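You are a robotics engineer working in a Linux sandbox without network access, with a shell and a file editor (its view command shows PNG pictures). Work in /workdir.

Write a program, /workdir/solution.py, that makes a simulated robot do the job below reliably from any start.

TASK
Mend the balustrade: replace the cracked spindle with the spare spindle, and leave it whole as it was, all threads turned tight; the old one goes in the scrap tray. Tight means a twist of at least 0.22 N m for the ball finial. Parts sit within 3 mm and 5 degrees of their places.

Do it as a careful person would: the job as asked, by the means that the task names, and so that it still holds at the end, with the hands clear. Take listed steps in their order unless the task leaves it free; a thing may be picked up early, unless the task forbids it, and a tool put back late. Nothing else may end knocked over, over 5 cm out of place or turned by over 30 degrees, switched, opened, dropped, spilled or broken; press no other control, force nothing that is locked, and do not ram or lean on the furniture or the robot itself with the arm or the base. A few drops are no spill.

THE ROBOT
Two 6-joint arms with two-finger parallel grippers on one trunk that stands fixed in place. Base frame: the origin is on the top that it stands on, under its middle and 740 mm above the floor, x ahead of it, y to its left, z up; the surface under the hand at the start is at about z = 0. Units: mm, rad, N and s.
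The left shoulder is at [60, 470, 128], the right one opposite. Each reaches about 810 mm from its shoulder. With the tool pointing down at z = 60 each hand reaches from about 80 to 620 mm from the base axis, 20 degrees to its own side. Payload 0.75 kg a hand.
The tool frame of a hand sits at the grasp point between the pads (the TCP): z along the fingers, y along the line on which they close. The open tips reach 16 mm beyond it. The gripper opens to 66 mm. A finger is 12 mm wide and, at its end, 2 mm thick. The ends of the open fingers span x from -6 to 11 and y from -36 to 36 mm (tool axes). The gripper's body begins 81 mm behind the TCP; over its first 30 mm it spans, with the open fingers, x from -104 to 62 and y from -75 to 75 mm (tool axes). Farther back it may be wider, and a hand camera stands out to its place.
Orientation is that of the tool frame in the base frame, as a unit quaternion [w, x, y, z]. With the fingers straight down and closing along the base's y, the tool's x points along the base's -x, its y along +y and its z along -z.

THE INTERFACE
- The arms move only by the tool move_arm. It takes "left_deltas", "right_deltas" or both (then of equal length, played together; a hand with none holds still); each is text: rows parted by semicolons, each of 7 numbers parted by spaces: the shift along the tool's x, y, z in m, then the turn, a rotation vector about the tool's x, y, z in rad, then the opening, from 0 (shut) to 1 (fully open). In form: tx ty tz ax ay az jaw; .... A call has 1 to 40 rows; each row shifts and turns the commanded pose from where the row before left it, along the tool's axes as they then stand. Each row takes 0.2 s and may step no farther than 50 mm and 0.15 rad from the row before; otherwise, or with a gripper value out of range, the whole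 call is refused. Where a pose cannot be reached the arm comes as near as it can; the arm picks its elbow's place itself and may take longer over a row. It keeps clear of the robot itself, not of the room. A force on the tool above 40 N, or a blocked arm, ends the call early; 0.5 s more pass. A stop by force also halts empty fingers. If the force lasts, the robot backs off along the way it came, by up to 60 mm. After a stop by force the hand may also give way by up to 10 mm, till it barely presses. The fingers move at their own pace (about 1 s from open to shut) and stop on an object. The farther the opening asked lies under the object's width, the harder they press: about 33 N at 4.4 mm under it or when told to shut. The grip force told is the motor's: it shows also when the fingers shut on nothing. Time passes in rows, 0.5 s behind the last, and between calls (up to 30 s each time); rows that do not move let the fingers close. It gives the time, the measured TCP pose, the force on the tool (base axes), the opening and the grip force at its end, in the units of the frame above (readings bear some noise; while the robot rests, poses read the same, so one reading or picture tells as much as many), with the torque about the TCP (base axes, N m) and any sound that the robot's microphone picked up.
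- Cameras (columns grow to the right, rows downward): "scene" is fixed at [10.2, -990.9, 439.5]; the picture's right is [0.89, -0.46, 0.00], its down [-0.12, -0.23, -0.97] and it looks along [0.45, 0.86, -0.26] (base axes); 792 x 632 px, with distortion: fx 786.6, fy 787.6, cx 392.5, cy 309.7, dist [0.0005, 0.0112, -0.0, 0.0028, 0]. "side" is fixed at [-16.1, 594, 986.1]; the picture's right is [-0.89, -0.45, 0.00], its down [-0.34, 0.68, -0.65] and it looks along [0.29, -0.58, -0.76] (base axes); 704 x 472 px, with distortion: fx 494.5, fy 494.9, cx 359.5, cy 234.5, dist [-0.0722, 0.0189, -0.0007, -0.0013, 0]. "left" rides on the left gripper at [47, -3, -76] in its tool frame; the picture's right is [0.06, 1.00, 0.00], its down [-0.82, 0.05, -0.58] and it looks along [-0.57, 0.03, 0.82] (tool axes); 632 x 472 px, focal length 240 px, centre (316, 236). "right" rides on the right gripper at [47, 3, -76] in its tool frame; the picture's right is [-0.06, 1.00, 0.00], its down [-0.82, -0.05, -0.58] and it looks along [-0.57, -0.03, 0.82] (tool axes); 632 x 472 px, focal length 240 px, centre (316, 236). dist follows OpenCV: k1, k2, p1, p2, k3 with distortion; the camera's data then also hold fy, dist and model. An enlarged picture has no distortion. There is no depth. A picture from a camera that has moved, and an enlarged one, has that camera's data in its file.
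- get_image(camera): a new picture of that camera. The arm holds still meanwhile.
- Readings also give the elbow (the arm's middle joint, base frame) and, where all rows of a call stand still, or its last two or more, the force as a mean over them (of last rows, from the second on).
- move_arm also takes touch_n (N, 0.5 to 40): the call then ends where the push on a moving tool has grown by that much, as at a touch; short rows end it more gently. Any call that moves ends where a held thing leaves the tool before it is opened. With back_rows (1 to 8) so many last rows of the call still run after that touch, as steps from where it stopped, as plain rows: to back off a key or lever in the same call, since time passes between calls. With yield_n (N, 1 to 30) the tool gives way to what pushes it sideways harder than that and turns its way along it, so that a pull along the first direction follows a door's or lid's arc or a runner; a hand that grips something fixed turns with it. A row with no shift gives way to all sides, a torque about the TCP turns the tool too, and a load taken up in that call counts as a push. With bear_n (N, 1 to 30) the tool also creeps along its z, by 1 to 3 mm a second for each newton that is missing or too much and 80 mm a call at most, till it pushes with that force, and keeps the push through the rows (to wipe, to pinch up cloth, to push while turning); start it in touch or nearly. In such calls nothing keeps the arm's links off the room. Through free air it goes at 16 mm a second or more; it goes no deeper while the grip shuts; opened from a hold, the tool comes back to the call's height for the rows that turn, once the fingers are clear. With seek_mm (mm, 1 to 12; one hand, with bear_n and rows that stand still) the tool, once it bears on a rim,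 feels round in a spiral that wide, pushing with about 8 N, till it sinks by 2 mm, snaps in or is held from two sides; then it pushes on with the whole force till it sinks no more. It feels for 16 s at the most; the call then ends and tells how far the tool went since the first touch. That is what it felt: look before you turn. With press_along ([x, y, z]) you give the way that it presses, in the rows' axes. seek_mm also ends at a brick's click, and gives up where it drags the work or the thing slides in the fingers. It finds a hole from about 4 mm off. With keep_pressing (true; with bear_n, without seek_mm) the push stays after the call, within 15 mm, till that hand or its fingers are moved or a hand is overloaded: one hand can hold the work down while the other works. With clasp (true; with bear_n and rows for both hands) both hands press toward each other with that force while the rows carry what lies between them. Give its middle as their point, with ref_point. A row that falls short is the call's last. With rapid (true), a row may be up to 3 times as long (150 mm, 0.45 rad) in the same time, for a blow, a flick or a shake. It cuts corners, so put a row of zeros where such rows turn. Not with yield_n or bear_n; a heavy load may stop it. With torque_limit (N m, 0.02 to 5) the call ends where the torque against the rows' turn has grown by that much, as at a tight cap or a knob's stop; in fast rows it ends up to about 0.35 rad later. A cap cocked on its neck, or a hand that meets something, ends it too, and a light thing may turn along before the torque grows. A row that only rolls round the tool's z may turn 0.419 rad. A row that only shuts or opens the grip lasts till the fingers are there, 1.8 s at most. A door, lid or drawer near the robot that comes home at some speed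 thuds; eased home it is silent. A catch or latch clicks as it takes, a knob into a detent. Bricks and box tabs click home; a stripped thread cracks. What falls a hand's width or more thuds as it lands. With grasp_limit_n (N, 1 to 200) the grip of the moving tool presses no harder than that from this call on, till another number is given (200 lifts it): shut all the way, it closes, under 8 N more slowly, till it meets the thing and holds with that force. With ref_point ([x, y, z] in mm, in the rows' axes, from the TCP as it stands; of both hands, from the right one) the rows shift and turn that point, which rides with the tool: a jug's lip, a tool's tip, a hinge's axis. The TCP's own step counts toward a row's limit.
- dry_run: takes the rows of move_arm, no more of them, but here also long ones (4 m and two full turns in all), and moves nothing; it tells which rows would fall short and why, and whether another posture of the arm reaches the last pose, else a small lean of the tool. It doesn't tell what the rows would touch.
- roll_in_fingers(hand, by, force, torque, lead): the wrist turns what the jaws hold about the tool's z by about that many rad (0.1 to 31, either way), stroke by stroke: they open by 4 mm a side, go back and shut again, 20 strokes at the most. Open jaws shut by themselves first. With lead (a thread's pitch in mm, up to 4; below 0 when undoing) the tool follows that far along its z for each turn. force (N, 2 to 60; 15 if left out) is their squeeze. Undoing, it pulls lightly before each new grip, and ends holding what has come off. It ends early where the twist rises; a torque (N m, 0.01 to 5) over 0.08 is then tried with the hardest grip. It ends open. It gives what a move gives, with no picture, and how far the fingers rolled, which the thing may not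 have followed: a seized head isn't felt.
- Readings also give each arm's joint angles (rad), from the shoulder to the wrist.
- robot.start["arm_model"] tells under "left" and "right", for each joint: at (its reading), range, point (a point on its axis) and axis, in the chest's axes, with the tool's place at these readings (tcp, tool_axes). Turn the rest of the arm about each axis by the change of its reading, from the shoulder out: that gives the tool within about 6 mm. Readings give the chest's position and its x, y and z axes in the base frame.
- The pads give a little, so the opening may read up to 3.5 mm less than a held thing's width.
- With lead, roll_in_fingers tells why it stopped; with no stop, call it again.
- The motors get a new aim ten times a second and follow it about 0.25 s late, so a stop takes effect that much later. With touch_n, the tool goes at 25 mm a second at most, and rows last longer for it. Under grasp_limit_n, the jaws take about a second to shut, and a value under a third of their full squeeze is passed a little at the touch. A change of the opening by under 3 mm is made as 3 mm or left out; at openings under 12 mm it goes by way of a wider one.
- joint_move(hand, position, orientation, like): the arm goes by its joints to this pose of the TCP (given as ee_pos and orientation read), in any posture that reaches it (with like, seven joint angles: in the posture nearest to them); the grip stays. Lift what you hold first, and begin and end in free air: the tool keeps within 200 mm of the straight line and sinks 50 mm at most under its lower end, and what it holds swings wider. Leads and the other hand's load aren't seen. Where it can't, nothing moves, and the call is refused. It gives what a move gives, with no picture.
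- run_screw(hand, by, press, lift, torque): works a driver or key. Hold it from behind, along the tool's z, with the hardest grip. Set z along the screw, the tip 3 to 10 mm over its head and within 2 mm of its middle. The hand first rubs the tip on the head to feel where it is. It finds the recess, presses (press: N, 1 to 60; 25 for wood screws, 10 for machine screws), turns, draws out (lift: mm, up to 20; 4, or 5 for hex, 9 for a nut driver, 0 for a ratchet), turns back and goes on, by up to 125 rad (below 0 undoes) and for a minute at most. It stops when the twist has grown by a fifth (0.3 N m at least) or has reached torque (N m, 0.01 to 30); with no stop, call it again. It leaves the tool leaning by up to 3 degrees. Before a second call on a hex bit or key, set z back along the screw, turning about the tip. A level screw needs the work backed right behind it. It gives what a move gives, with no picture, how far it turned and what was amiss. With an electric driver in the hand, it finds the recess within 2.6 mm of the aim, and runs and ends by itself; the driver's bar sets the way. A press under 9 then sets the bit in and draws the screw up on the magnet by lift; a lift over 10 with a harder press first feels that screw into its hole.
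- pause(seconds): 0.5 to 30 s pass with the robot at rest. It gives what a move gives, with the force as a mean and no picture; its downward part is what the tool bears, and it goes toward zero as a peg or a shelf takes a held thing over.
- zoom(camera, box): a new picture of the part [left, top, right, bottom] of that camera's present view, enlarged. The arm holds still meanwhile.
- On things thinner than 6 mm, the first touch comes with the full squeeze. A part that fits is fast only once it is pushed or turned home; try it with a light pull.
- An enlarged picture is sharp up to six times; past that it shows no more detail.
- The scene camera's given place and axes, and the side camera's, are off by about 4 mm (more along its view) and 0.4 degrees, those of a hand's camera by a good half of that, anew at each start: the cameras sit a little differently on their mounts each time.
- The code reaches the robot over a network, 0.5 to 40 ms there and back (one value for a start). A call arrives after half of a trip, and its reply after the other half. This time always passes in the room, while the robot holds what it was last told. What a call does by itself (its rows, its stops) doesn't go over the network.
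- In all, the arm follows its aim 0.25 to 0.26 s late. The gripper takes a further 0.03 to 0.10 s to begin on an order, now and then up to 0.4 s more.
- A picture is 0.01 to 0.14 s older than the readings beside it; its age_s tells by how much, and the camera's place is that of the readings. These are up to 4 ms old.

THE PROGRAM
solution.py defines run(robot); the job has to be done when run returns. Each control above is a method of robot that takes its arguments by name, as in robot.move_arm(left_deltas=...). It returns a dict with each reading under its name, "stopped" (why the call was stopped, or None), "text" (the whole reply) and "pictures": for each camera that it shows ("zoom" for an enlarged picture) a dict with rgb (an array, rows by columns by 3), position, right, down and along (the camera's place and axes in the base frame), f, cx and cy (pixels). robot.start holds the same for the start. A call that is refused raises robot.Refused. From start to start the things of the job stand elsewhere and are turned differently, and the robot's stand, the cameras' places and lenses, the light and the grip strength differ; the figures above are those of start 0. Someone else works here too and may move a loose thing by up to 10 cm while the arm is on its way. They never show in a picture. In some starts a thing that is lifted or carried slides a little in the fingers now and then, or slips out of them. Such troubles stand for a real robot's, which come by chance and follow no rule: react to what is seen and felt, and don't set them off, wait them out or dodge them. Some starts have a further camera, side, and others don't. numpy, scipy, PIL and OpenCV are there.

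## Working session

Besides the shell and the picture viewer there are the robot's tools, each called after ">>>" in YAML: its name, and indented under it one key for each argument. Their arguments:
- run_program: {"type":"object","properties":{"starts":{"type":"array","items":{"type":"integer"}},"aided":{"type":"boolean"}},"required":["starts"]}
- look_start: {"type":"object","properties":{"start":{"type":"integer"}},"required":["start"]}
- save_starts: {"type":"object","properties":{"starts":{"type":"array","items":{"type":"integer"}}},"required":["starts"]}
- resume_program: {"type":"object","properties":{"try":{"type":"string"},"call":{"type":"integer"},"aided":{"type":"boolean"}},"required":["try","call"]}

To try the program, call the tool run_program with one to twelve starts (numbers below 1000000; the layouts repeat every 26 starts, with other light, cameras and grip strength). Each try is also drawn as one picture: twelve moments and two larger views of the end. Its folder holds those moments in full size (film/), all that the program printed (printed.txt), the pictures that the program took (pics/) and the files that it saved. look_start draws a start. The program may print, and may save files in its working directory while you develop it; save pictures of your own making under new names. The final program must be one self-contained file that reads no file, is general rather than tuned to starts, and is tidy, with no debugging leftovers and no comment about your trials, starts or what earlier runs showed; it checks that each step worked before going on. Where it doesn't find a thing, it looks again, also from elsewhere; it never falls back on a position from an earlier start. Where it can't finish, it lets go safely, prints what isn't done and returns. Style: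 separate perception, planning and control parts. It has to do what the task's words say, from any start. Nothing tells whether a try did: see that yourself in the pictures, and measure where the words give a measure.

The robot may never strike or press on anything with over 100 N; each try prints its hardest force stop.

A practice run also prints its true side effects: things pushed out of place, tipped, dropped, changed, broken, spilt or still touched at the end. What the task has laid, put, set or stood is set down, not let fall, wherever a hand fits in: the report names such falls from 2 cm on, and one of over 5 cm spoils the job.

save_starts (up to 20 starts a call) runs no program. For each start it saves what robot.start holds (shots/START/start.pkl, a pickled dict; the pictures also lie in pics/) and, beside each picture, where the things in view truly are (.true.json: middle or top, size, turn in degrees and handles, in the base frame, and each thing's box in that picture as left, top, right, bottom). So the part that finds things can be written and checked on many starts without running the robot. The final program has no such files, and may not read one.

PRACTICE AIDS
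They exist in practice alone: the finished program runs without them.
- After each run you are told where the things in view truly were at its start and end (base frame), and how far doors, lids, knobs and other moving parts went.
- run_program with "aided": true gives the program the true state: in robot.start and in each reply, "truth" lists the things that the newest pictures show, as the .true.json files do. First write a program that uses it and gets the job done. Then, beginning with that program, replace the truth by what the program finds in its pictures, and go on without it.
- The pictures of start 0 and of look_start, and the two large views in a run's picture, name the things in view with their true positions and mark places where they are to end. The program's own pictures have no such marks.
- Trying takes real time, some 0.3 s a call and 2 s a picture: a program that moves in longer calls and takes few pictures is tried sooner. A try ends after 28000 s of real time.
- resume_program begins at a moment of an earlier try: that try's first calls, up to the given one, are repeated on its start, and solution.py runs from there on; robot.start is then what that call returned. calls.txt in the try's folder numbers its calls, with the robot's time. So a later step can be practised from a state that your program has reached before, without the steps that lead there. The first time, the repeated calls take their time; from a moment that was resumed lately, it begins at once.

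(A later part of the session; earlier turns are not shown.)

```bash
cd /workdir && cat src/e_scene.py src/f_kin.py src/g_plan.py
```

```text
# ======================================================================================
# Perception: keeping track of the scene
# ======================================================================================


class Room:
    """A map of the table in the work frame: where bare top has been seen, and how tall things are elsewhere."""
    CELL, REACH, TALL = 5.0, 750.0, 285.0
    LEVELS = np.array([0.0, 28.0, 46.0, 100.0, 150.0, 184.0])

    def __init__(self):
        line = spaced(-self.REACH, self.REACH, self.CELL)
        self.spots = np.stack([*np.meshgrid(line, line), np.zeros((len(line), len(line)))], -1)
        self.bare = np.zeros(self.spots.shape[:2], bool)
        self.distances = None

    def learn(self, sight):
        near = np.linalg.norm(self.spots - sight.camera[:3, 3], axis=-1) < 2 * sight.camera[2, 3]
        self.bare[near] |= sight.likeness('table', self.spots[near]) > 0.3

    def cells(self, points):
        return np.clip((points[..., :2] + self.REACH) / self.CELL, 0, len(self.bare) - 1).astype(np.int32)

    def cover(self, points, margin):
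        mask, outline = np.zeros(self.bare.shape, np.uint8), cv2.convexHull(self.cells(points))
        cv2.fillConvexPoly(mask, outline, 1)
        return cv2.polylines(mask, [outline], True, 1, 1 + int(2 * margin / self.CELL)) > 0

    def furnish(self, bodies):
        """Work out, level by level, how far each cell is from anything taller. Unknown cells count as tall."""
        heights = cv2.morphologyEx(np.uint8(~self.bare), cv2.MORPH_OPEN, np.ones((4, 4), np.uint8)) * self.TALL
        hulls = [apply(body.pose, shape.hull()) for body in bodies for shape in body.shapes]
        for hull in hulls:
            heights[self.cover(hull, 25) & ~self.bare] = 10
        for hull in hulls:
            covered = self.cover(hull, 0)
            heights[covered] = np.maximum(heights[covered], hull[:, 2].max())
        self.distances = np.array([cv2.distanceTransform(np.uint8(heights <= level), cv2.DIST_L2, 5) * self.CELL
                                   for level in self.LEVELS])

    def clearance(self, points, headroom=10.0):
        """The least level distance from each set of points to things that are tall enough to meet them."""
        level = np.maximum(np.searchsorted(self.LEVELS, points[..., 2] - headroom) - 1, 0)
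        cell = self.cells(points)
        found = self.distances[level, cell[..., 1], cell[..., 0]]
        return np.where(points[..., 2] > self.TALL + headroom, np.inf, found).min(-1)


class Scene:
    """What is known about the parts, kept up to date from the hands' pictures."""

    def __init__(self):
        self.frame = Part('balustrade', FRAME, np.eye(4), measured=True)
        self.rail = Part('rail', RAIL, frame((0, 0, POST_TOP)), np.pi, 32, measured=True)
        self.finials = [Part('finial', FINIAL, frame((0, y, RAIL_TOP)), 0, 34, measured=True) for y in POSTS]
        self.spindles = [Part('spindle', spindle('pale'), frame((0, y, BASE_TOP)), 0, 19) for y in SEATS]
        self.block = Part('block with the spare', BLOCK + spindle('pale', BLOCK_TOP), np.eye(4), np.pi / 2)
        self.tray = Part('tray', TRAY, np.eye(4), np.pi)
        self.parts = [self.frame, self.rail, *self.finials, *self.spindles]
        self.room = Room()

    def others(self, *left_out):
        return [part for part in self.parts if part not in left_out]

    def room_without(self, *left_out):
        self.room.furnish(self.others(*left_out))
        return self.room

    def place_tool(self, hand, view, reading):
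        """Find where a picture was taken from, and let the arm learn from it."""
        expected = hand.calibration.true(reading)
        tool, covariance, fit = locate_tool(view, hand.mount, expected, hand.calibration.doubt(reading), self.parts)
        if fit.share < 0.5 or fit.matched < 60:
            return expected
        hand.calibration.learn(reading, tool, covariance)
        return tool

    def sight(self, hand, view, tool):
        sight = Sight(view, tool @ hand.mount, hand.table)
        self.room.learn(sight)
        return sight

    def look(self, hand):
        view = hand.snap()
        hide_fingers(view, hand.mount, hand.gap)
        return self.sight(hand, view, self.place_tool(hand, view, hand.reading))

    def tie(self, hand, shots):
        """From a first round of (view, reading), learn the hand's camera and where the balustrade stands."""
        hand.mount = fit_mount([view for view, _ in shots], CAMERA_MOUNTS[hand.side], hand.gap)[0]
        for view, _ in shots:
            hide_fingers(view, hand.mount, hand.gap)
        hand.table = table_tone([(view, reading @ hand.mount) for view, reading in shots])
        whole, guesses, fits = FRAME + [Box([0, 0, POST_TOP + 8], [32, 336, 16], 'wood')], [], []
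        for k, (view, reading) in enumerate(shots):
            sight = Sight(view, reading @ hand.mount, hand.table)
            guesses += [(*found, k) for found in search([sight], whole, (270, 0), 300, np.arange(48) * 7.5 * DEG)]
        for _, pose, k in sorted(guesses, key=lambda guess: -guess[0])[:6]:
            view, reading = shots[k]
            tool, _, fit = locate_tool(view, hand.mount, inverse(pose) @ reading, np.diag(spread(10, 2) ** 2), self.parts)
            fits.append((fit.matched * fit.share ** 2, k, tool))
        quality, k, tool = max(fits, key=lambda fit: fit[0])
        if quality < 60:
            return False
        axes = rot_z(heading(tool @ inverse(shots[k][1])))
        place = frame((tool[:3, 3] - axes @ shots[k][1][:3, 3]) * [1, 1, 0], axes)
        hand.calibration = Calibration(hand.kinematics, place)
        hand.calibration.learn(shots[k][1], tool, np.diag(spread(2, 0.5) ** 2))
        for view, reading in shots[k:] + shots[:k]:
            self.place_tool(hand, view, reading)
        return True

    def spot(self, sights, part, centre, radius):
        """Find a part that stands on the table near a place."""
        turns = np.arange(0, part.period, 7.5 * DEG) if part.period else [0.0]
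        twins = [other.place for other in self.others(part) if other.name == part.name]
        found = []
        for score, pose in search(sights, part.shapes, centre, radius, turns):
            if score > 0.3 and all(np.linalg.norm(pose[:3, 3] - twin) > 30 for twin in twins):
                spreads = spread((8, 8, 1.0), (0, 0, 5 if part.period else 0))
                pose, fit = refine(sights, Body(part.shapes, pose), self.others(part), spreads, (14, 8, 5, 3, 3))
                found.append((fit.matched * fit.share, fit.share, pose))
        matched, share, pose = max(found, key=lambda option: option[0], default=(0, 0, None))
        if share < 0.55 or matched < 15:
            return False
        part.pose = shifted(pose, -pose[2, 3] * UP)
        if part not in self.parts:
            self.parts.append(part)
        return True

    def confirm(self, sight, part):
        """Check that a standing part is about where it is thought to be, and correct its place."""
        spreads = spread((3, 3, 0.7), (0, 0, 2 if part.period else 0))
        pose, fit = refine([sight], part, self.others(part), spreads)
        if fit.share > 0.55:
            part.pose = shifted(pose, (part.pose - pose)[2, 3] * UP)
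        return fit.share > 0.55

    def check_load(self, hand):
        """Measure how the load sits in the fingers."""
        sight, part = self.look(hand), hand.load
        tool = sight.camera @ inverse(hand.mount)
        part.pose = tool @ hand.grip
        pivot = frame(inverse(hand.grip)[:3, 3], tool[:3, :3])
        spreads = spread((3, 0.6, 2), {'finial': 0, 'rail': (1, 3, 1)}.get(part.name, (1, 5, 0)))
        for reaches in ((8, 5, 3, 3), (30, 20, 12, 6, 3, 3)):
            pose, fit = refine([sight], part, self.others(part), spreads, reaches, pivot)
            if fit.share > 0.6:
                part.pose, hand.grip = pose, inverse(tool) @ pose
                break
        return sight

    def greyness(self, sight, part):
        """From -2 for a sound, pale spindle to 2 for a weathered, cracked one."""
        points = apply(part.pose, np.outer(np.arange(20, 100, 4), UP))
        return np.mean(sight.likeness('grey', points) - sight.likeness('pale', points))


# ======================================================================================
# Planning: the arm's kinematics and its true pose
# ======================================================================================

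class Kinematics:
    """One six-joint arm with a spherical wrist, built from the robot's own description of it."""
    JOINTS = [0, 1, 3, 4, 5, 6]

    def __init__(self, model, chest):
        self.limits = np.array(model['range'])[self.JOINTS]
        axes, points, pose = [], [], chest
        for joint in self.JOINTS:
            axis, point = unit(model['axis'][joint]), np.array(model['point'][joint])
            axes.append(pose[:3, :3] @ axis)
            points.append(apply(pose, point))
            back = rot(-axis * model['at'][joint])
            pose = pose @ frame(point - back @ point, back)
        self.axes, self.points = np.array(axes), np.array(points)
        self.home = pose @ frame(model['tcp'], Rotation.from_matrix(np.array(model['tool_axes']).T).as_matrix())
        self.shoulder = self.points[1]

    def chain(self, angles):
        """The tool's pose, and each joint's axis and a point on it."""
        turn, shift, axes, points = np.eye(3), np.zeros(3), [], []
        for axis, point, angle in zip(self.axes, self.points, angles):
            axes.append(turn @ axis)
            points.append(turn @ point + shift)
            turn = turn @ rot(axis * angle)
            shift = points[-1] - turn @ point
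        return frame(shift, turn) @ self.home, np.array(axes), np.array(points)

    def tool(self, angles):
        return self.chain(angles)[0]

    def jacobian(self, angles):
        pose, axes, points = self.chain(angles)
        return np.vstack([np.cross(axes, pose[:3, 3] - points).T, axes.T])

    def solve(self, pose, strict=True):
        """The elbow-up joint angles for a pose. If strict, None where the arm would be near its limits."""
        upper, fore = self.points[2] - self.shoulder, np.linalg.norm(self.points[4] - self.points[2])
        wrist = apply(pose @ inverse(self.home), self.points[4]) - self.shoulder
        length, span = np.linalg.norm(upper), np.linalg.norm(wrist)
        if strict and not 150 < span < length + fore - 14:
            return None
        span = np.clip(span, 50, length + fore - 0.1)
        crook = np.arctan2(upper[0], upper[2])
        rise = np.arccos((span ** 2 + length ** 2 - fore ** 2) / (2 * span * length))
        bend = np.arccos((span ** 2 - length ** 2 - fore ** 2) / (2 * fore * length))
        first = [np.arctan2(wrist[1], wrist[0]) * np.sign(self.axes[0, 2]),
                 np.arctan2(np.hypot(*wrist[:2]), wrist[2]) - rise - crook, bend + crook]
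        rest = self.tool([*first, 0, 0, 0])[:3, :3] @ self.home[:3, :3].T
        rest = rest.T @ pose[:3, :3] @ self.home[:3, :3].T
        roll, pitch = np.arctan2(rest[1, 2], rest[0, 2]), np.arccos(np.clip(rest[2, 2], -1, 1))
        spin = np.arctan2(rest[2, 1], -rest[2, 0])
        signs = np.sign(self.axes[3:] @ [0, 1, 1])
        options = [np.r_[first, signs * wrapped(np.array([roll + flip, side * pitch, spin + flip]))]
                   for flip, side in ((0, 1), (np.pi, -1))]
        best = min(options, key=lambda angles: abs(angles[3]))
        inside = np.all((best > self.limits[:, 0] + 0.06) & (best < self.limits[:, 1] - 0.06))
        return best if inside or not strict else None


class Calibration:
    """Where an arm's tool truly is in the work frame, learnt from the hand's pictures.

    The unknowns are the robot's place in the work frame, the joints' offsets, their sag and the tool's seat."""
    SPREAD = np.r_[spread((60, 60, 3), (0.3, 0.3, 8)), 0.015, 0.02, 0.02, 0.04, 0.04, 0.04, 0.001, 0.003, 0.008,
                   spread(0.8, 0.3)]
    MISFIT = spread(0.4, 0.13)
    SAGGING, USUAL_SAG = [1, 2, 4], np.array([0.0, 0.004, -0.007])

    def __init__(self, kinematics, place):
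        self.kinematics, self.place, self.samples = kinematics, place, []
        self.values, self.covariance = np.zeros(len(self.SPREAD)), np.diag(self.SPREAD ** 2)

    def model(self, reading):
        """The true pose for a reading, and its slopes with respect to the unknowns."""
        angles = self.kinematics.solve(reading, strict=False)
        nominal, axes, points = self.kinematics.chain(angles)
        loads = np.cross(apply(nominal, [-5, 0, -120]) - points, -UP)
        levers = np.eye(6)[:, self.SAGGING] * np.sum(loads * axes, 1)[self.SAGGING] / [70, 100, 100]
        levers -= np.eye(6)[:, self.SAGGING] * [5.5, 3, 0]
        bent = angles + self.values[6:12] + levers @ (self.USUAL_SAG + self.values[12:15])
        place = nudged(self.place, self.values[:6])
        pose = place @ self.kinematics.tool(bent) @ inverse(nominal) @ reading @ nudged(np.eye(4), self.values[15:])
        carried = np.eye(6)
        carried[:3, 3:] = np.cross(np.eye(3), pose[:3, 3] - place[:3, 3]).T
        joints = np.kron(np.eye(2), place[:3, :3]) @ self.kinematics.jacobian(bent)
        return pose, np.c_[carried, joints, joints @ levers, np.kron(np.eye(2), pose[:3, :3])]

    def true(self, reading):
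        return self.model(reading)[0]

    def doubt(self, reading):
        slopes = self.model(reading)[1]
        return slopes @ self.covariance @ slopes.T

    def base(self):
        """The robot's base frame in the work frame."""
        return nudged(self.place, self.values[:6])

    def aim(self, pose):
        """The reading at which the tool truly has this pose."""
        reading = inverse(self.base()) @ pose
        for _ in range(4):
            reading = reading @ inverse(self.true(reading)) @ pose
        return reading

    def learn(self, reading, pose, covariance):
        self.samples.append((reading, pose, np.linalg.inv(covariance + np.diag(self.MISFIT ** 2))))
        for sweep in range(3):
            information, pull = np.diag(self.SPREAD ** -2), -self.values / self.SPREAD ** 2
            for reading, pose, weight in self.samples:
                expected, slopes = self.model(reading)
                miss = difference(pose, expected)
                weight = weight / (1 + (miss @ weight @ miss / 30 if sweep else 0))
                information, pull = information + slopes.T @ weight @ slopes, pull + slopes.T @ weight @ miss
            self.covariance = np.linalg.inv(information)
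            self.values = self.values + self.covariance @ pull


# ======================================================================================
# Planning: poses of the hand, routes and places to set things down
# ======================================================================================

HAND_POINTS = np.array([[x, y, z] for xs, ys, z in (((-6, 11), (-36, 0, 36), 16), ((-25, 25), (-68, 0, 68), -55),
                                                    ((-35, 0, 30, 62), (-75, -37, 0, 37, 75), -78),
                                                    ((-118, -90, -60), (-30, 0, 30), -95), ((-122,), (-30, 0, 30), -130))
                        for x in xs for y in ys], float)


def hand_pose(position, facing, lean=0.0):
    """Fingers down, the camera looking along the heading `facing` and the fingers leaning that way too."""
    return frame(position, rot_z(facing) @ rot([0, -lean, 0]) @ np.diag([-1.0, 1.0, -1.0]))


def facing_of(pose):
    return np.arctan2(-pose[1, 0], -pose[0, 0])


def raised(pose, height):
    return shifted(pose, UP * max(height - pose[2, 3], 0))


def backed(pose, distance):
    return pose @ frame((0, 0, -distance))


def upright(place, grip, facing):
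    """The tool's pose that stands a held, round thing upright at a place."""
    tool = hand_pose((0, 0, 0), facing)
    tool = frame((0, 0, 0), turning((tool @ grip)[:3, 2], UP)) @ tool
    return shifted(tool, place - (tool @ grip)[:3, 3])


def levelled(place, grip, facing):
    """The tool's pose that lays the held rail level at a place, along the heading that the hand faces."""
    turn = heading(hand_pose((0, 0, 0), facing) @ grip)
    return frame(place, rot_z(turn + wrapped(facing - 90 * DEG - turn, np.pi))) @ inverse(grip)


def swept_points(hand):
    """Points that outline the hand and its load, in the tool's frame."""
    if not hand.load:
        return HAND_POINTS
    hull = np.vstack([shape.hull() for shape in hand.load.shapes])
    corners = np.array([[x, y, z] for x in (0, 1) for y in (0, 1) for z in (0, 1)]) * np.ptp(hull, axis=0) + hull.min(0)
    ribs = [np.linspace(corners[a], corners[a | bit], 12) for a in range(8) for bit in (1, 2, 4) if not a & bit]
    return np.vstack([HAND_POINTS, apply(hand.grip, np.vstack(ribs))])


def plan_route(room, hand, end):
    """Poses that lead up, across and to above the end, as low and short as leaves room all the way."""
    start, points, options = hand.pose, swept_points(hand), []
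    for lift in np.arange(0, 330, 20.0):
        height = min(start[2, 3], end[2, 3]) + lift
        first, last = raised(start, height), raised(end, height)
        if not hand.reaches(last) or lift and not hand.reaches(first):
            break
        for lane in (None, -60, 60, -100, 100):
            poses = [first, last]
            if lane:
                poses[1:1] = [shifted(pose, [lane - pose[0, 3], 0, 0]) for pose in poses]
                if not hand.reaches(*poses[1:3]):
                    continue
            way = [pose for a, b in zip(poses, poses[1:]) for pose in hand.line(a, b)]
            room_left = room.clearance(np.array([apply(pose, points) for pose in [first, *way]])).min()
            length = sum(np.linalg.norm(a[:3, 3] - b[:3, 3]) for a, b in zip([start, *poses], [*poses, end]))
            options.append((40 * min(room_left, 22) - length - (40 if lane else 0), poses))
            if room_left >= 22 and not lane:
                return max(options, key=lambda option: option[0])[1]
    return max(options, key=lambda option: option[0], default=(0, None))[1]


def plan_parking(room, hand, facings, stand):
    """The tool's pose for setting the load down near by, with room around it. stand(place, grip, facing) poses it."""
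    points, origin, options = swept_points(hand), hand.load.place, []
    places = room.spots[::2, ::2][room.distances[0, ::2, ::2] > 25]
    places = places[np.linalg.norm(places[:, :2] - origin[:2], axis=1) < 380]
    for rank, facing in enumerate(facings):
        tool = stand(np.zeros(3), hand.grip, facing)
        room_left = room.clearance(places[:, None] + apply(tool, points))
        score = np.minimum(room_left, 40) - 0.06 * np.linalg.norm(places[:, :2] - origin[:2], axis=1) - 2 * rank
        options += [(score[k], tool, places[k]) for k in np.flatnonzero(room_left > 10)]
    for _, tool, place in sorted(options, key=lambda option: -option[0]):
        if hand.reaches(shifted(tool, place), raised(shifted(tool, place), 215)):
            return shifted(tool, place)
    return None


def roomiest(room, hand, poses, hover=40.0):
    """Of poses in the order of preference, one that the hand reaches with the most room around it."""
    poses = [pose for pose in poses if hand.reaches(pose, backed(pose, hover), shifted(pose, hover * UP))]
    scores = [min(room.clearance(apply(pose, HAND_POINTS), 4), 35) - rank / len(poses) * 8
              for rank, pose in enumerate(poses)]
    return poses[int(np.argmax(scores))] if poses else None
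```

```bash
cd /workdir && cat src/h_arm.py src/z_debug.py
```

```text
# ======================================================================================
# Control
# ======================================================================================


class Trouble(Exception):
    """A step did not work."""


# Which parts of the pose (shift x, y, z, turn x, y, z) a move corrects from the readings.
FREE, GUIDED, BLIND = np.ones(6), np.array([1, 1, 0, 1, 1, 1]), np.zeros(6)


class Arm:
    """Moves one tool to true poses in the work frame, in spite of its joints' friction."""
    FULL_GAP = 66.0

    def __init__(self, robot, side):
        self.robot, self.side, self.sign = robot, side, 1 if side == 'left' else -1
        chest = frame(robot.start['chest position'], np.array(robot.start['chest axes']).T)
        self.kinematics = Kinematics(robot.start['arm_model'][side], chest)
        self.calibration = Calibration(self.kinematics, np.eye(4))
        self.opening, self.squeeze = self.FULL_GAP, 200
        self.lead, self.roughness = np.zeros(6), np.ones(6)
        self.note(robot.start)
        self.aimed = self.reading

    def note(self, reply):
        w, *xyz = reply[f'{self.side}_orientation']
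        self.reading = frame(reply[f'{self.side}_ee_pos'], Rotation.from_quat([*xyz, w]).as_matrix())
        self.gap = reply[f'{self.side}_finger_gap']
        self.torque = reply[f'{self.side}_moment'][2]
        self.stopped = reply['stopped']

    @property
    def pose(self):
        return self.calibration.true(self.reading)

    def angles(self, reading):
        return self.kinematics.solve(reading, False)

    def reaches(self, *poses):
        return all(self.kinematics.solve(self.calibration.aim(pose)) is not None for pose in poses)

    def bearing(self, point):
        """The heading from the shoulder to a point: facing that way, the wrist is in the middle of its range."""
        away = point - apply(self.calibration.base(), self.kinematics.shoulder)
        return np.arctan2(away[1], away[0])

    def between(self, start, end, pace):
        """Readings along a straight line, turning the way that the wrist allows."""
        roll = self.angles(end)[5] - self.angles(start)[5]
        roll *= np.sign(self.kinematics.axes[5] @ self.kinematics.home[:3, 2])
        swing = rotvec(end[:3, :3] @ rot_z(-roll) @ start[:3, :3].T)
        shift = end[:3, 3] - start[:3, 3]
        turn = np.linalg.norm(swing + roll * start[:3, 2]) + 0.3 * np.linalg.norm(swing)
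        count = int(np.ceil(max(np.linalg.norm(shift) / pace, turn / 0.11, 1e-6)))
        return [frame(start[:3, 3] + share * shift, rot(share * swing) @ start[:3, :3] @ rot_z(share * roll))
                for share in np.arange(1, count + 1) / count]

    def line(self, start, end):
        """Roughly the poses that a move between two poses passes."""
        base = self.calibration.base()
        return [base @ pose for pose in self.between(inverse(base) @ start, inverse(base) @ end, 15)]

    def friction(self, reading):
        """By how much each joint trails its command; the shoulder's friction grows with its load."""
        stretch = np.linalg.norm(reading[:2, 3] - self.kinematics.shoulder[:2])
        return self.roughness * [3.5, np.clip(0.04 * stretch - 7, 4, 14), 5.5, 1.2, 1.2, 4.0] / 1000

    def command(self, reading):
        """What the motors are told for the arm to stand at this reading."""
        return nudged(reading, self.kinematics.jacobian(self.angles(reading)) @ (self.lead * self.friction(reading)))

    def row(self, step=np.eye(4)):
        numbers = [*step[:3, 3] / 1000, *rotvec(step[:3, :3]), self.opening / self.FULL_GAP]
        return ' '.join(f'{number:.6f}' for number in numbers)

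    def play(self, rows, **options):
        for first in range(0, len(rows), 40):
            deltas = {f'{self.side}_deltas': '; '.join(rows[first:first + 40])}
            self.note(self.robot.move_arm(**deltas, grasp_limit_n=self.squeeze, **options))
            if self.stopped:
                self.lead, self.aimed = np.zeros(6), self.reading
                return

    def move(self, *poses, pace=30.0, mode=FREE):
        """Go through the poses in straight lines, at `pace` mm a row."""
        last = nudged(self.aimed, mode * difference(self.reading, self.aimed))
        rows, told, start = [], self.command(last), self.angles(last)
        for pose in poses:
            for reading in self.between(last, self.calibration.aim(pose), pace):
                self.lead = np.clip(self.lead + (self.angles(reading) - self.angles(last)) / 0.0025, -1, 1)
                rows.append(self.row(inverse(told) @ self.command(reading)))
                last, told = reading, self.command(reading)
        self.aimed = last
        self.play(rows + [self.row()] * (len(rows) > 2))
        if self.stopped:
            raise Trouble(f'the {self.side} arm was stopped: {self.stopped}')
        if mode is FREE and np.abs(self.angles(last) - start).max() < 0.06:
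            short = (self.angles(last) - self.angles(self.reading)) * self.lead * (np.abs(self.lead) > 0.9)
            self.roughness = np.clip(self.roughness * (1 + 0.12 * np.clip(short / self.friction(last), -1, 1)), 0.6, 1.8)

    def miss(self, pose):
        """How far the tool is from a pose, in mm and degrees."""
        step = difference(pose, self.pose)
        return np.linalg.norm(step[:3]), np.linalg.norm(step[3:]) / DEG

    def settle(self, pose, within=(2.0, 0.8), tries=4):
        """Correct the tool's pose in free air until it is near enough."""
        for _ in range(tries):
            if np.all(np.less(self.miss(pose), within)):
                return
            self.move(pose, pace=15)

    def approach(self, pose, distances=(16, 9, 5, 2, 0)):
        """Close in along the fingers in short steps, so that the joints keep turning one way."""
        for distance in distances:
            self.move(backed(pose, distance), pace=12)

    def set_jaws(self, opening, squeeze=200):
        self.opening, self.squeeze = opening, squeeze
        self.play([self.row()] * 3)

    def twist(self, angle, rise=0.0, step=0.35, **options):
        """Turn the downward tool anticlockwise about its own axis while it rises."""
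        count = int(np.ceil(abs(angle) / step))
        self.aimed = self.aimed @ frame((0, 0, -rise), rot_z(-angle))
        self.play([self.row(frame((0, 0, -rise / count), rot_z(-angle / count)))] * count, **options)


class Hand(Arm):
    """An arm with its camera and what it holds."""

    def __init__(self, robot, side):
        self.load, self.grip = None, np.eye(4)
        self.mount, self.table = CAMERA_MOUNTS[side], np.zeros(3)
        super().__init__(robot, side)

    def snap(self):
        return View(self.robot.get_image(camera=self.side)['pictures'][self.side])

    def play(self, rows, **options):
        super().play(rows, **options)
        if self.load and self.gap < 0.6 * self.load.width:
            part, self.load = self.load, None
            raise Trouble(f'the {part.name} slipped out of the fingers')
        if self.load:
            self.load.pose = self.pose @ self.grip

    def take(self, part, squeeze=200):
        self.set_jaws(0, squeeze)
        if not -6 < self.gap - part.width < 4:
            self.set_jaws(min(part.width + 24, self.FULL_GAP))
            raise Trouble(f'the fingers did not close on the {part.name}')
        part.measured = False
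        self.load, self.grip = part, inverse(self.pose) @ part.pose

    def let_go(self, spare_gap=18):
        part, self.load = self.load, None
        self.set_jaws(part.width + spare_gap)

    def rise(self, height):
        """Draw the load straight up, pulling harder step by step if it sticks."""
        start = self.pose
        for step in (*range(4, int(height), 6), height, height):
            if self.pose[2, 3] < start[2, 3] + step - 3:
                self.move(shifted(start, min(step, self.pose[2, 3] - start[2, 3] + 8) * UP), pace=6)
        self.settle(shifted(start, height * UP), (3, 1.5), 3)
        if self.pose[2, 3] < start[2, 3] + height - 6:
            raise Trouble(f'the {self.load.name} is stuck')

    def comes_up(self):
        """Try the load with a light pull, and ease off again if it is fast."""
        before, aimed = self.pose, self.calibration.true(self.aimed)
        self.move(shifted(before, 6 * UP), mode=BLIND)
        if self.pose[2, 3] > before[2, 3] + 1.5:
            return True
        self.move(aimed, mode=BLIND)
        return False


# ---- development only
import pickle, traceback, time as _time
np.set_printoptions(linewidth=220, suppress=True, precision=1)
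_LOG = open('log.txt', 'w')
_S = dict(n=0, pics=0, truth=None, B=None, last=None)
def dbg(*a):
    print('[%d]' % _S['n'], *a, file=_LOG, flush=True)
def _f(P):
    return '%s rv%s' % (P[:3, 3], rotvec(P[:3, :3]) / DEG)
def _hp(P):
    return '%s face %.1f tilt %.1f' % (P[:3, 3], np.arctan2(-P[1, 0], -P[0, 0]) / DEG, np.arccos(min(1, -P[2, 2])) / DEG)
class _Proxy:
    def __init__(self, robot):
        self._r, self.start, self.Refused = robot, robot.start, robot.Refused
        if robot.start.get('truth'):
            _S['truth'] = robot.start['truth']
            t = [t for t in _S['truth'] if t['name'] == 'top rail']
            _S['B'] = np.array([*t[0]['centre'][:2], 0]) if t else None
    def __getattr__(self, name):
        def call(**k):
            r = getattr(self._r, name)(**k); _S['n'] += 1
            if r.get('truth'): _S['truth'] = r['truth']
            if 'time_s' in r: _S['last'] = r
            opts = {a: b for a, b in k.items() if 'deltas' not in a}
            lines = [l for l in r['text'].split('\n') if l and not l.startswith(('left', 'right', 'time_s', 'chest', 'truth', 'picture'))]
            if name not in ('move_arm', 'get_image', 'zoom') or r['stopped'] or set(opts) - {'grasp_limit_n', 'camera', 'box', 'torque_limit'} or 'sound' in r['text']:
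                h = k.get('hand') or ('left' if 'left_deltas' in k else 'right')
                dbg('  CALL', name, opts, '|', ' '.join(lines)[:600], '| F', r.get(h + '_ft_force'), 'M', r.get(h + '_moment'), 'gap', r.get(h + '_finger_gap'), r.get(h + '_finger_force'))
            return r
        return call
def _truth(near=None, names=None):
    if _S['truth'] is None or _S['B'] is None: return ''
    T = [(np.array(t['centre']) - _S['B'], t) for t in _S['truth'] if 'centre' in t and (names is None or t['name'] in names)]
    if near is not None: T = sorted(T, key=lambda a: np.linalg.norm(a[0] - near))[:1]
    return '; '.join('%s %s yaw %s tilt %s' % (t['name'], c, t.get('yaw'), t.get('tilt')) for c, t in T)
def _wrap(owner, name, after):
    fn = getattr(owner, name) if owner is not None else globals()[name]
    def w(*a, **k):
        n0 = _S['n']; out = fn(*a, **k); after(out, n0, *a, **k); return out
    if owner is None: globals()[name] = w
    else: setattr(owner, name, w)
def _overlay(view, camera, bodies, tag):
    im = view.rgb.clip(0, 255).astype('u1')[..., ::-1].copy(); im = cv2.resize(im, None, fx=2, fy=2, interpolation=cv2.INTER_CUBIC)
    try:
        o, l, p, a, w = expected_edges(view, camera, bodies); off, st = find_edges(view, p, a, w, 3)
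        for q, f, s in zip(p, off, st):
            c = (0, 255, 0) if s > 0.3 and abs(f) < 1.2 else (0, 0, 255) if s > 0.3 else (255, 0, 255)
            cv2.circle(im, tuple(np.round((q * 2 + .5) * 8).astype(int)), 9, c, -1, cv2.LINE_AA, 3)
    except ValueError: pass
    cv2.imwrite('o%03d_%s.jpg' % (_S['n'], tag), im)
_SIGHTS = []
def _a_locate(out, n0, view, mount, tool, doubt, bodies):
    d = difference(out[0], tool)
    dbg('  locate', _hp(out[0]), 'corr', d[:3], d[3:] / DEG, 'n', out[2].matched, 'share %.2f' % out[2].share)
_wrap(None, 'locate_tool', _a_locate)
def _a_look(out, n0, job, hand, *a, **k):
    _overlay(out.view, out.camera, job.parts, 'look')
    _SIGHTS.append((_S['n'], hand.side, out.view.rgb.astype('u1'), out.view.f, out.view.centre, out.camera, hand.mount, hand.gap, hand.table, _S['truth']))
_wrap(Scene, 'look', _a_look)
def _a_refine(out, n0, sights, body, others, *a, **k):
    d = difference(out[0], body.pose); c = np.vstack([s.hull() for s in body.shapes]); c = apply(out[0], (c.min(0) + c.max(0)) / 2)
    dbg('  refine', body.shapes[0].stuff, _f(out[0]), 'corr', d[:3], d[3:] / DEG, 'n', out[1].matched, 'share %.2f' % out[1].share, '| mid', c, _truth(c))
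    _overlay(sights[0].view, sights[0].camera, [Body(body.shapes, out[0])] + [Body(o.shapes, o.pose, False) for o in others], 'fit_' + body.shapes[0].stuff)
_wrap(None, 'refine', _a_refine)
def _a_search(out, n0, sights, shapes, *a, **k):
    dbg('  search', shapes[0].stuff, ['%.2f %s %.0f' % (s, P[:2, 3], heading(P) / DEG) for s, P in out])
_wrap(None, 'search', _a_search)
_wrap(Arm, 'twist', lambda out, n0, arm, *a, **k: a[0] < 0 and dbg('  twisted', a, _hp(arm.pose), _S['last'][arm.side + '_ft_force'], _S['last'][arm.side + '_moment']))
_wrap(Arm, 'set_jaws', lambda out, n0, arm, *a, **k: False and dbg('  jaws', a, k, 'gap', arm.gap, _hp(arm.pose)))
def _trace(cls, names):
    for name in names:
        def make(fn, name):
            def w(*a, **k):
                dbg('>>', name, [getattr(x, 'side', '') for x in a[1:2]])
                try: return fn(*a, **k)
                except Trouble as e: dbg('TROUBLE in', name, e); raise
            return w
        setattr(cls, name, make(getattr(cls, name), name))
_trace(Job, [n for n, v in vars(Job).items() if callable(v) and not n.startswith('_') and n not in ('hand_for', 'travel', 'lookout', 'rail_grasps', 'rest')])
_move = Arm.move
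def _logged_move(arm, *poses, **k):
    try: _move(arm, *poses, **k)
    finally:
        if arm.load and k.get('pace') == 4: dbg('    mv', _f(arm.load.pose), 'F', _S['last'][arm.side + '_ft_force'], 'want z %.1f' % (poses[-1] @ arm.grip)[2, 3])
Arm.move = _logged_move
_wrap(None, 'plan_route', lambda out, n0, room, hand, end: dbg('  route', hand.side, [P[:3, 3].round() for P in out or []], '->', _hp(end)))
_wrap(Hand, 'comes_up', lambda out, n0, hand: out and dbg('  comes up'))
_wrap(Hand, 'take', lambda out, n0, hand, part, *a: dbg('  took', part.name, 'gap', hand.gap, 'grip', _f(hand.grip), hand.roughness) if part.place[2] < 100 or part.name != 'finial' else 0)
_run = run
def run(robot):
    try: _run(_Proxy(robot))
    except Exception:
        dbg(traceback.format_exc()); print(traceback.format_exc()[-200:])
    dbg('END', _truth()); cv2.imwrite('end.jpg', robot.get_image(camera='scene')['pictures']['scene']['rgb'][..., ::-1])
    pickle.dump(_SIGHTS, open('sights.pkl', 'wb'))
```

```bash
cd /workdir && cat src/i_job.py; cat dev.py
```

```text
# ======================================================================================
# The job
# ======================================================================================

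PITCH, STROKE = 1.25, 4.6
TIGHT = 0.34
# Sideways offsets at which a part is offered to its hole, one after the other.
OFFERS = np.vstack([np.zeros((3, 3)), 1.0 * ring(np.arange(4) * np.pi / 2), np.zeros((1, 3)),
                    1.8 * ring(np.arange(6) * np.pi / 3 + 0.5)])


class Job:
    def __init__(self, robot):
        self.hands = [Hand(robot, side) for side in ('left', 'right')]
        self.scene, self.busy = Scene(), None

    # ---- getting about

    def hand_for(self, point):
        """The hand whose shoulder is nearest to a point, with the other one out of its way."""
        hand = min(self.hands, key=lambda hand: np.linalg.norm(
            apply(hand.calibration.base(), hand.kinematics.shoulder)[:2] - point[:2]))
        if self.busy not in (None, hand):
            self.rest(self.busy)
        self.busy = hand
        return hand

    def travel(self, hand, pose, within=(3.0, 1.5)):
        route = plan_route(self.scene.room_without(hand.load), hand, pose)
        if route is None:
            raise Trouble(f'the {hand.side} hand cannot reach its goal')
        for target in (*route, pose):
            if max(hand.miss(target)) > 3:
                hand.move(target, pace=22 if hand.load else 30)
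                hand.settle(target, (6.0, 3.0), 3)
        hand.settle(pose, within)

    def rest(self, hand):
        self.travel(hand, hand.calibration.base() @ hand_pose((240, 420 * hand.sign, 330), -30 * DEG * hand.sign), (9, 4))

    def lookout(self, hand, place, height, facing):
        """A pose to look at a place from: above it, or as near to that as the arm reaches."""
        back = -rot_z(hand.bearing(place))[:, 0]
        poses = [hand_pose(place * [1, 1, 0] + height * UP + shift * back, facing) for shift in range(0, 400, 20)]
        return next((pose for pose in poses if hand.reaches(pose)), hand.pose)

    # ---- finding things

    def survey(self):
        """Look all round from above, tie both arms to the balustrade and find the tray and the spare."""
        taken = []
        for hand in self.hands:
            hand.set_jaws(hand.FULL_GAP)
            shots, height = [], max(hand.reading[2, 3], 330)
            for place in ((230, 260 * hand.sign, height), (300, 220 * hand.sign, height)):
                for facing in (0, -70, -160, 70):
                    pose = hand_pose(place, facing * DEG * hand.sign)
                    hand.move(pose)
                    hand.settle(pose, (9, 4))
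                    shots.append((hand.snap(), hand.reading))
                if self.scene.tie(hand, shots):
                    break
            else:
                raise Trouble('the balustrade was not found')
            hand.move(hand.calibration.base() @ hand_pose((240, 420 * hand.sign, height), 0))
            taken += [(hand, *shot) for shot in shots]
        for hand, view, reading in taken:
            self.scene.sight(hand, view, hand.calibration.true(reading))
        for finial in self.scene.finials:
            hand = self.hand_for(finial.place)
            for turn in (-50, 40):
                self.travel(hand, self.lookout(hand, finial.place, 240, (turn - np.sign(finial.place[1]) * 90) * DEG))
                self.scene.look(hand)
        self.scene.room = Room()
        sights = [self.scene.sight(hand, view, hand.calibration.true(reading)) for hand, view, reading in taken]
        for part in (self.scene.tray, self.scene.block):
            if not self.scene.spot(sights, part, np.zeros(3), 520):
                raise Trouble(f'the {part.name} was not found')

    def find(self, part, height):
        """Look at a standing part from above, and search for it if it has been moved."""
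        for turn, lift, radius in ((0, 0, 130), (0, 100, 200), (130, 100, 250), (-130, 100, 250)):
            hand = self.hand_for(part.place)
            self.travel(hand, self.lookout(hand, part.place, height + lift, hand.bearing(part.place) + turn * DEG))
            if self.scene.spot([self.scene.look(hand)], part, part.place, radius):
                return self.hand_for(part.place)
        raise Trouble(f'the {part.name} was not found')

    # ---- picking up and setting down

    def reach_for(self, hand, part, grasps, opening):
        """Bring the open fingers round a standing part. grasps() lists the poses that would do."""
        grasp = roomiest(self.scene.room_without(part), hand, grasps())
        if grasp is None:
            raise Trouble(f'the {part.name} is out of reach')
        hand.set_jaws(opening)
        self.travel(hand, backed(grasp, 40))
        sight, before = self.scene.look(hand), part.pose
        if not part.measured and not self.scene.confirm(sight, part):
            raise Trouble(f'the {part.name} is not where it was')
        hand.approach(part.pose @ inverse(before) @ grasp)

    def park(self, hand, facings, stand):
        tool = plan_parking(self.scene.room_without(hand.load), hand, facings, stand)
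        if tool is None:
            raise Trouble('there is no free room on the table')
        place, part = (tool @ hand.grip)[:3, 3], hand.load
        self.travel(hand, shifted(tool, 25 * UP))
        self.scene.check_load(hand)
        tool = stand(place, hand.grip, facing_of(tool))
        hand.approach(tool, (12, 5))
        hand.move(shifted(tool, -2 * UP), pace=4, mode=GUIDED)
        hand.let_go()
        part.pose = frame(part.place * [1, 1, 0], rot_z(heading(part.pose)))
        hand.move(shifted(hand.pose, 45 * UP), pace=15)

    def offer(self, hand, target, mouth, offset, mode=GUIDED):
        """Lower the load at the mouth of its hole and press lightly. target(place) poses the tool."""
        hand.move(target(mouth + 12 * UP), pace=12)
        hand.settle(target(mouth + 12 * UP), (3, 1))
        self.scene.check_load(hand)
        for height in (8, 5, 3, 1.5):
            hand.move(target(mouth + offset + height * UP), pace=4)
        for height in (-0.5, -2.5, -4.5):
            hand.move(target(mouth + offset + height * UP), pace=4, mode=mode)

    def withdraw(self, hand):
        hand.move(shifted(hand.calibration.true(hand.aimed), 10 * UP), pace=5, mode=BLIND)

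    # ---- the steps

    def unscrew(self, finial):
        hand = self.hand_for(finial.place)
        ball = lambda: finial.place + (BALL_HEIGHT + 2) * UP
        self.reach_for(hand, finial, lambda: [hand_pose(ball(), -np.sign(finial.place[1]) * 90 * DEG)], 58)
        for _ in range(18):
            grasp = hand_pose(ball(), hand.bearing(finial.place) - STROKE / 2)
            hand.move(grasp)
            hand.settle(grasp)
            hand.take(finial)
            rise, before = PITCH * STROKE / (2 * np.pi), finial.pose
            hand.twist(STROKE, rise)
            if hand.comes_up():
                break
            hand.let_go()
            finial.pose = shifted(before, rise * UP)
        else:
            raise Trouble('a finial did not come off')
        hand.rise(26)
        self.scene.check_load(hand)
        self.park(hand, hand.bearing(finial.place) + np.array([0, 45, -45, 90, -90]) * DEG, upright)

    def rail_grasps(self, hand):
        rail = self.scene.rail
        along = heading(rail.pose) + 90 * DEG
        along = -hand.sign * 90 * DEG + wrapped(along + hand.sign * 90 * DEG, np.pi)
        return [hand_pose(rail.place + 19.5 * UP, facing) for facing in (along, along + np.pi)]

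    def lift_rail(self):
        rail = self.scene.rail
        hand = self.hand_for(rail.place - [0, 5, 0])
        self.reach_for(hand, rail, lambda: self.rail_grasps(hand)[:1], 56)
        hand.take(rail)
        hand.rise(42)
        self.scene.check_load(hand)
        self.park(hand, facing_of(hand.pose) + np.array([0, -20, 20, -45, 45, -90, 90]) * DEG, levelled)

    def tell_cracked(self):
        hand = self.hand_for(self.scene.tray.place)
        for aside in (-60, 60):
            self.travel(hand, self.lookout(hand, np.array([aside, 60 * hand.sign, 0]), 220, hand.bearing(np.zeros(3))))
            sight = self.scene.look(hand)
            greyness = [self.scene.greyness(sight, part) for part in self.scene.spindles]
            if np.diff(np.sort(greyness))[-1] > 0.8:
                self.cracked = self.scene.spindles[int(np.argmax(greyness))]
                self.cracked.name, self.cracked.shapes = 'cracked spindle', spindle('grey')
                self.seat = self.cracked.place
                return
        raise Trouble('the cracked spindle could not be told from the others')

    def discard(self):
        cracked, tray = self.cracked, self.scene.tray
        hand = self.hand_for(tray.place)
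        collar = apply(cracked.pose, 93 * UP)
        leans = [backed(hand_pose(collar, hand.bearing(collar), lean), 4) for lean in np.arange(14, 36, 2) * DEG]
        cracked.measured = True
        self.reach_for(hand, cracked, lambda: leans, 44)
        hand.take(cracked)
        hand.rise(36)
        self.scene.check_load(hand)
        for turn in (0, 100, -100):
            self.travel(hand, self.lookout(hand, tray.place, 230, hand.bearing(tray.place) + turn * DEG))
            if self.scene.spot([self.scene.check_load(hand)], tray, tray.place, 160):
                break
        else:
            raise Trouble('the tray was not found')
        foot = apply(hand.grip, -TENON * UP)
        length = np.linalg.norm(foot)
        ends = [hand_pose(apply(tray.pose, [0, side * offset, TRAY_FLOOR + 18]), heading(tray.pose) + side * 90 * DEG, lean)
                for lean in (-12 * DEG, 0) for offset in (45, 30) for side in (-1, 1)]
        end = roomiest(self.scene.room_without(cracked), hand, ends, 100)
        ahead = rot_z(facing_of(end))[:, 0]
        steep, flat = np.arcsin(-(end[:3, :3] @ foot)[2] / length), np.arcsin(14 / length)
        arc = [shifted(end, length * ((np.cos(slope) - np.cos(flat)) * ahead + (np.sin(slope) - np.sin(flat)) * UP))
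               for slope in np.linspace(steep, flat, 6)]
        self.travel(hand, shifted(arc[0], 14 * UP))
        hand.move(arc[0], pace=6)
        hand.set_jaws(0, 10)
        for pose in arc[1:]:
            hand.move(pose, pace=8)
        hand.let_go()
        self.scene.parts.remove(cracked)
        hand.move(shifted(hand.pose, 120 * UP), pace=15)
        self.scene.look(hand)

    def fit_spare(self):
        block = self.scene.block
        hand = self.find(block, 200)
        turns = np.array([0, 40, -40, 80, -80, 120, -120]) * DEG
        self.reach_for(hand, block, lambda: [hand_pose(block.place + (BLOCK_TOP + 95) * UP, hand.bearing(block.place) + turn)
                                             for turn in turns], 44)
        spare = Part('spare spindle', spindle('pale'), shifted(block.pose, BLOCK_TOP * UP), 0, 19)
        hand.take(spare)
        block.shapes = BLOCK
        self.scene.parts.append(spare)
        hand.rise(30)
        self.scene.check_load(hand)
        target = lambda place: upright(place, hand.grip, -hand.sign * 90 * DEG)
        mouth = self.seat + TENON * UP
        self.travel(hand, target(mouth + 16 * UP))
        for offset in OFFERS:
            self.offer(hand, target, mouth, offset)
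            if spare.place[2] < mouth[2] - 2.5:
                break
            self.withdraw(hand)
        else:
            raise Trouble('the spare spindle did not find its hole')
        for height in (5, 1, -2):
            hand.move(target(self.seat + height * UP), pace=4, mode=GUIDED)
        if spare.place[2] > self.seat[2] + 2:
            raise Trouble('the spare spindle did not go home')
        hand.let_go(24)
        spare.pose = frame(self.seat)
        hand.move(shifted(hand.pose, 55 * UP), pace=15)
        self.scene.look(hand)

    def fit_rail(self):
        rail = self.scene.rail
        hand = self.find(rail, 150)
        self.reach_for(hand, rail, lambda: self.rail_grasps(hand), 56)
        hand.take(rail)
        hand.rise(30)
        self.scene.check_load(hand)
        target = lambda place: levelled(place, hand.grip, -hand.sign * 90 * DEG)
        highest = lambda: apply(rail.pose, [[0, y, 0] for y in POSTS])[:, 2].max()
        steer = np.array([1, 1, 0, 0, 0, 1])
        self.travel(hand, target((STUD_TOP + 16) * UP))
        for offset in OFFERS:
            self.offer(hand, target, STUD_TOP * UP, offset, steer)
            if highest() < STUD_TOP - 1:
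                self.scene.check_load(hand)
                if highest() < STUD_TOP - 1:
                    break
            self.withdraw(hand)
        else:
            raise Trouble('the rail did not find the studs')
        for height in (139, 134, 129, 124, 119):
            hand.move(target(height * UP), pace=4, mode=BLIND)
        self.scene.check_load(hand)
        if highest() > POST_TOP + 2:
            raise Trouble('the rail did not go home')
        hand.let_go()
        rail.pose = frame((*rail.place[:2], POST_TOP), rot_z(heading(rail.pose)))
        hand.move(shifted(hand.pose, 45 * UP), pace=15)

    def screw_on(self, finial, y):
        hand = self.find(finial, 130)
        turns = np.array([0, 40, -40, 80, -80, 120, -120]) * DEG
        self.reach_for(hand, finial, lambda: [hand_pose(finial.place + (BALL_HEIGHT + 2) * UP,
                                                        hand.bearing(finial.place) + turn) for turn in turns], 56)
        hand.take(finial)
        hand.rise(30)
        mouth, sink = np.array([0, y, STUD_TOP]), PITCH * STROKE / (2 * np.pi)
        start = hand.bearing(mouth) + STROKE / 2
        target = lambda place: upright(place, hand.grip, start)
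        self.travel(hand, upright(mouth + 16 * UP, hand.grip, -np.sign(y) * 90 * DEG))
        self.scene.check_load(hand)
        for offset in OFFERS:
            self.offer(hand, target, mouth - 1.5 * UP, offset)
            hand.set_jaws(0, 12)
            hand.twist(-STROKE, -sink, 0.2, torque_limit=0.15)
            hand.set_jaws(0)
            if not hand.comes_up():
                break
            self.withdraw(hand)
        else:
            raise Trouble('a finial did not take its thread')
        height = STUD_TOP - 3
        for _ in range(14):
            hand.let_go()
            finial.pose = frame((0, y, height))
            grasp = hand_pose(finial.place + (BALL_HEIGHT + 2) * UP, start)
            hand.move(grasp)
            hand.settle(grasp)
            hand.take(finial, 12)
            hand.twist(-STROKE, -sink, 0.2, torque_limit=0.15)
            if hand.stopped:
                break
            height = max(height - sink, RAIL_TOP)
        hand.set_jaws(0)
        for _ in range(40):
            hand.twist(-0.012)
            if hand.torque > TIGHT:
                break
        hand.let_go()
        finial.pose = frame((0, y, RAIL_TOP))
        hand.move(shifted(hand.pose, 45 * UP), pace=15)
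        self.scene.look(hand)


def run(robot):
    job = Job(robot)
    job.survey()
    for finial in job.scene.finials[::-1]:
        job.unscrew(finial)
    job.lift_rail()
    job.tell_cracked()
    job.discard()
    job.fit_spare()
    job.fit_rail()
    for finial, y in zip(job.scene.finials, POSTS):
        job.screw_on(finial, y)
    job.rest(job.busy)
import glob, pickle, json, sys, time
for _f in sorted(glob.glob('/workdir/src/[a-y]_*.py')): exec(compile(open(_f).read(),_f,'exec'))
np.set_printoptions(linewidth=200,suppress=True,precision=2)
def draw(view,camera,bodies,scale=2,edges=None,reach=3,box=None):
    im=cv2.resize(view.rgb.clip(0,255).astype('u1')[...,::-1].copy(),None,fx=scale,fy=scale,interpolation=cv2.INTER_CUBIC)
    bl=cv2.resize(view.blind,None,fx=scale,fy=scale,interpolation=cv2.INTER_NEAREST)>0
    im[bl]=(im[bl]*0.7+np.array([60,0,0])).astype('u1')
    o,l,p,a,w=(edges or expected_edges)(view,camera,bodies)
    off,st=find_edges(view,p,a,w,reach)
    for q,f,s in zip(p,off,st):
        c=(0,255,0) if s>0.3 and abs(f)<1.2 else (0,0,255) if s>0.3 else (255,0,255)
        cv2.circle(im,tuple(np.round(((q+.5)*scale-.5)*8).astype(int)),8,c,-1,cv2.LINE_AA,3)
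    if box is not None: im=im[int(box[1]*scale):int(box[3]*scale),int(box[0]*scale):int(box[2]*scale)]
    return im
def tile(ims,cols,out='/workdir/pics/a.png'):
    h=max(i.shape[0] for i in ims); w=max(i.shape[1] for i in ims); rows=(len(ims)+cols-1)//cols
    o=np.zeros((h*rows,w*cols,3),'u1')
    for k,i in enumerate(ims): o[k//cols*h:k//cols*h+i.shape[0],k%cols*w:k%cols*w+i.shape[1]]=i
    cv2.imwrite(out,o)
def rpose(r,h):
    q=r[h+'_orientation']; return frame(r[h+'_ee_pos'],Rotation.from_quat([q[1],q[2],q[3],q[0]]).as_matrix())
def loadpic(f):
    j=json.load(open(f[:-4]+'.json')); j['rgb']=cv2.imread(f)[...,::-1]; return j
def sights(run):
    out={}
    for n,side,rgb,f,c,cam,mount,gap,table,truth in pickle.load(open(glob.glob(f'/workdir/runs/{run}*/sights.pkl')[0],'rb')):
        v=View(dict(rgb=rgb,f=f,cx=c[0]+.5,cy=c[1]+.5,right=[1,0,0],down=[0,1,0],along=[0,0,1],position=[0,0,0])); hide_fingers(v,mount,gap)
        s=Sight(v,cam,table); s.mount,s.truth,s.side,s.gap=mount,truth,side,gap; out[n]=s
    return out
def rect(s,origin,u,v,ur,vr,k=5,grid=10):
    U,V=np.meshgrid(np.arange(ur[0],ur[1],1/k),np.arange(vr[1],vr[0],-1/k))
    P=np.array(origin)+U[...,None]*np.array(u)+V[...,None]*np.array(v)
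    im=cv2.remap(s.view.rgb,s.view.project(s.camera,P).astype('f4'),None,cv2.INTER_CUBIC).clip(0,255).astype('u1')[...,::-1].copy()
    for a in range(int(np.ceil(ur[0]/grid))*grid,int(ur[1]),grid): x=int((a-ur[0])*k); im[::4,x]=255; cv2.putText(im,str(a),(x,10),0,.35,(0,255,255))
    for a in range(int(np.ceil(vr[0]/grid))*grid+grid,int(vr[1]),grid): y=int((vr[1]-a)*k); im[y,::4]=255; cv2.putText(im,str(a),(0,y),0,.35,(0,255,255))
    return im
```

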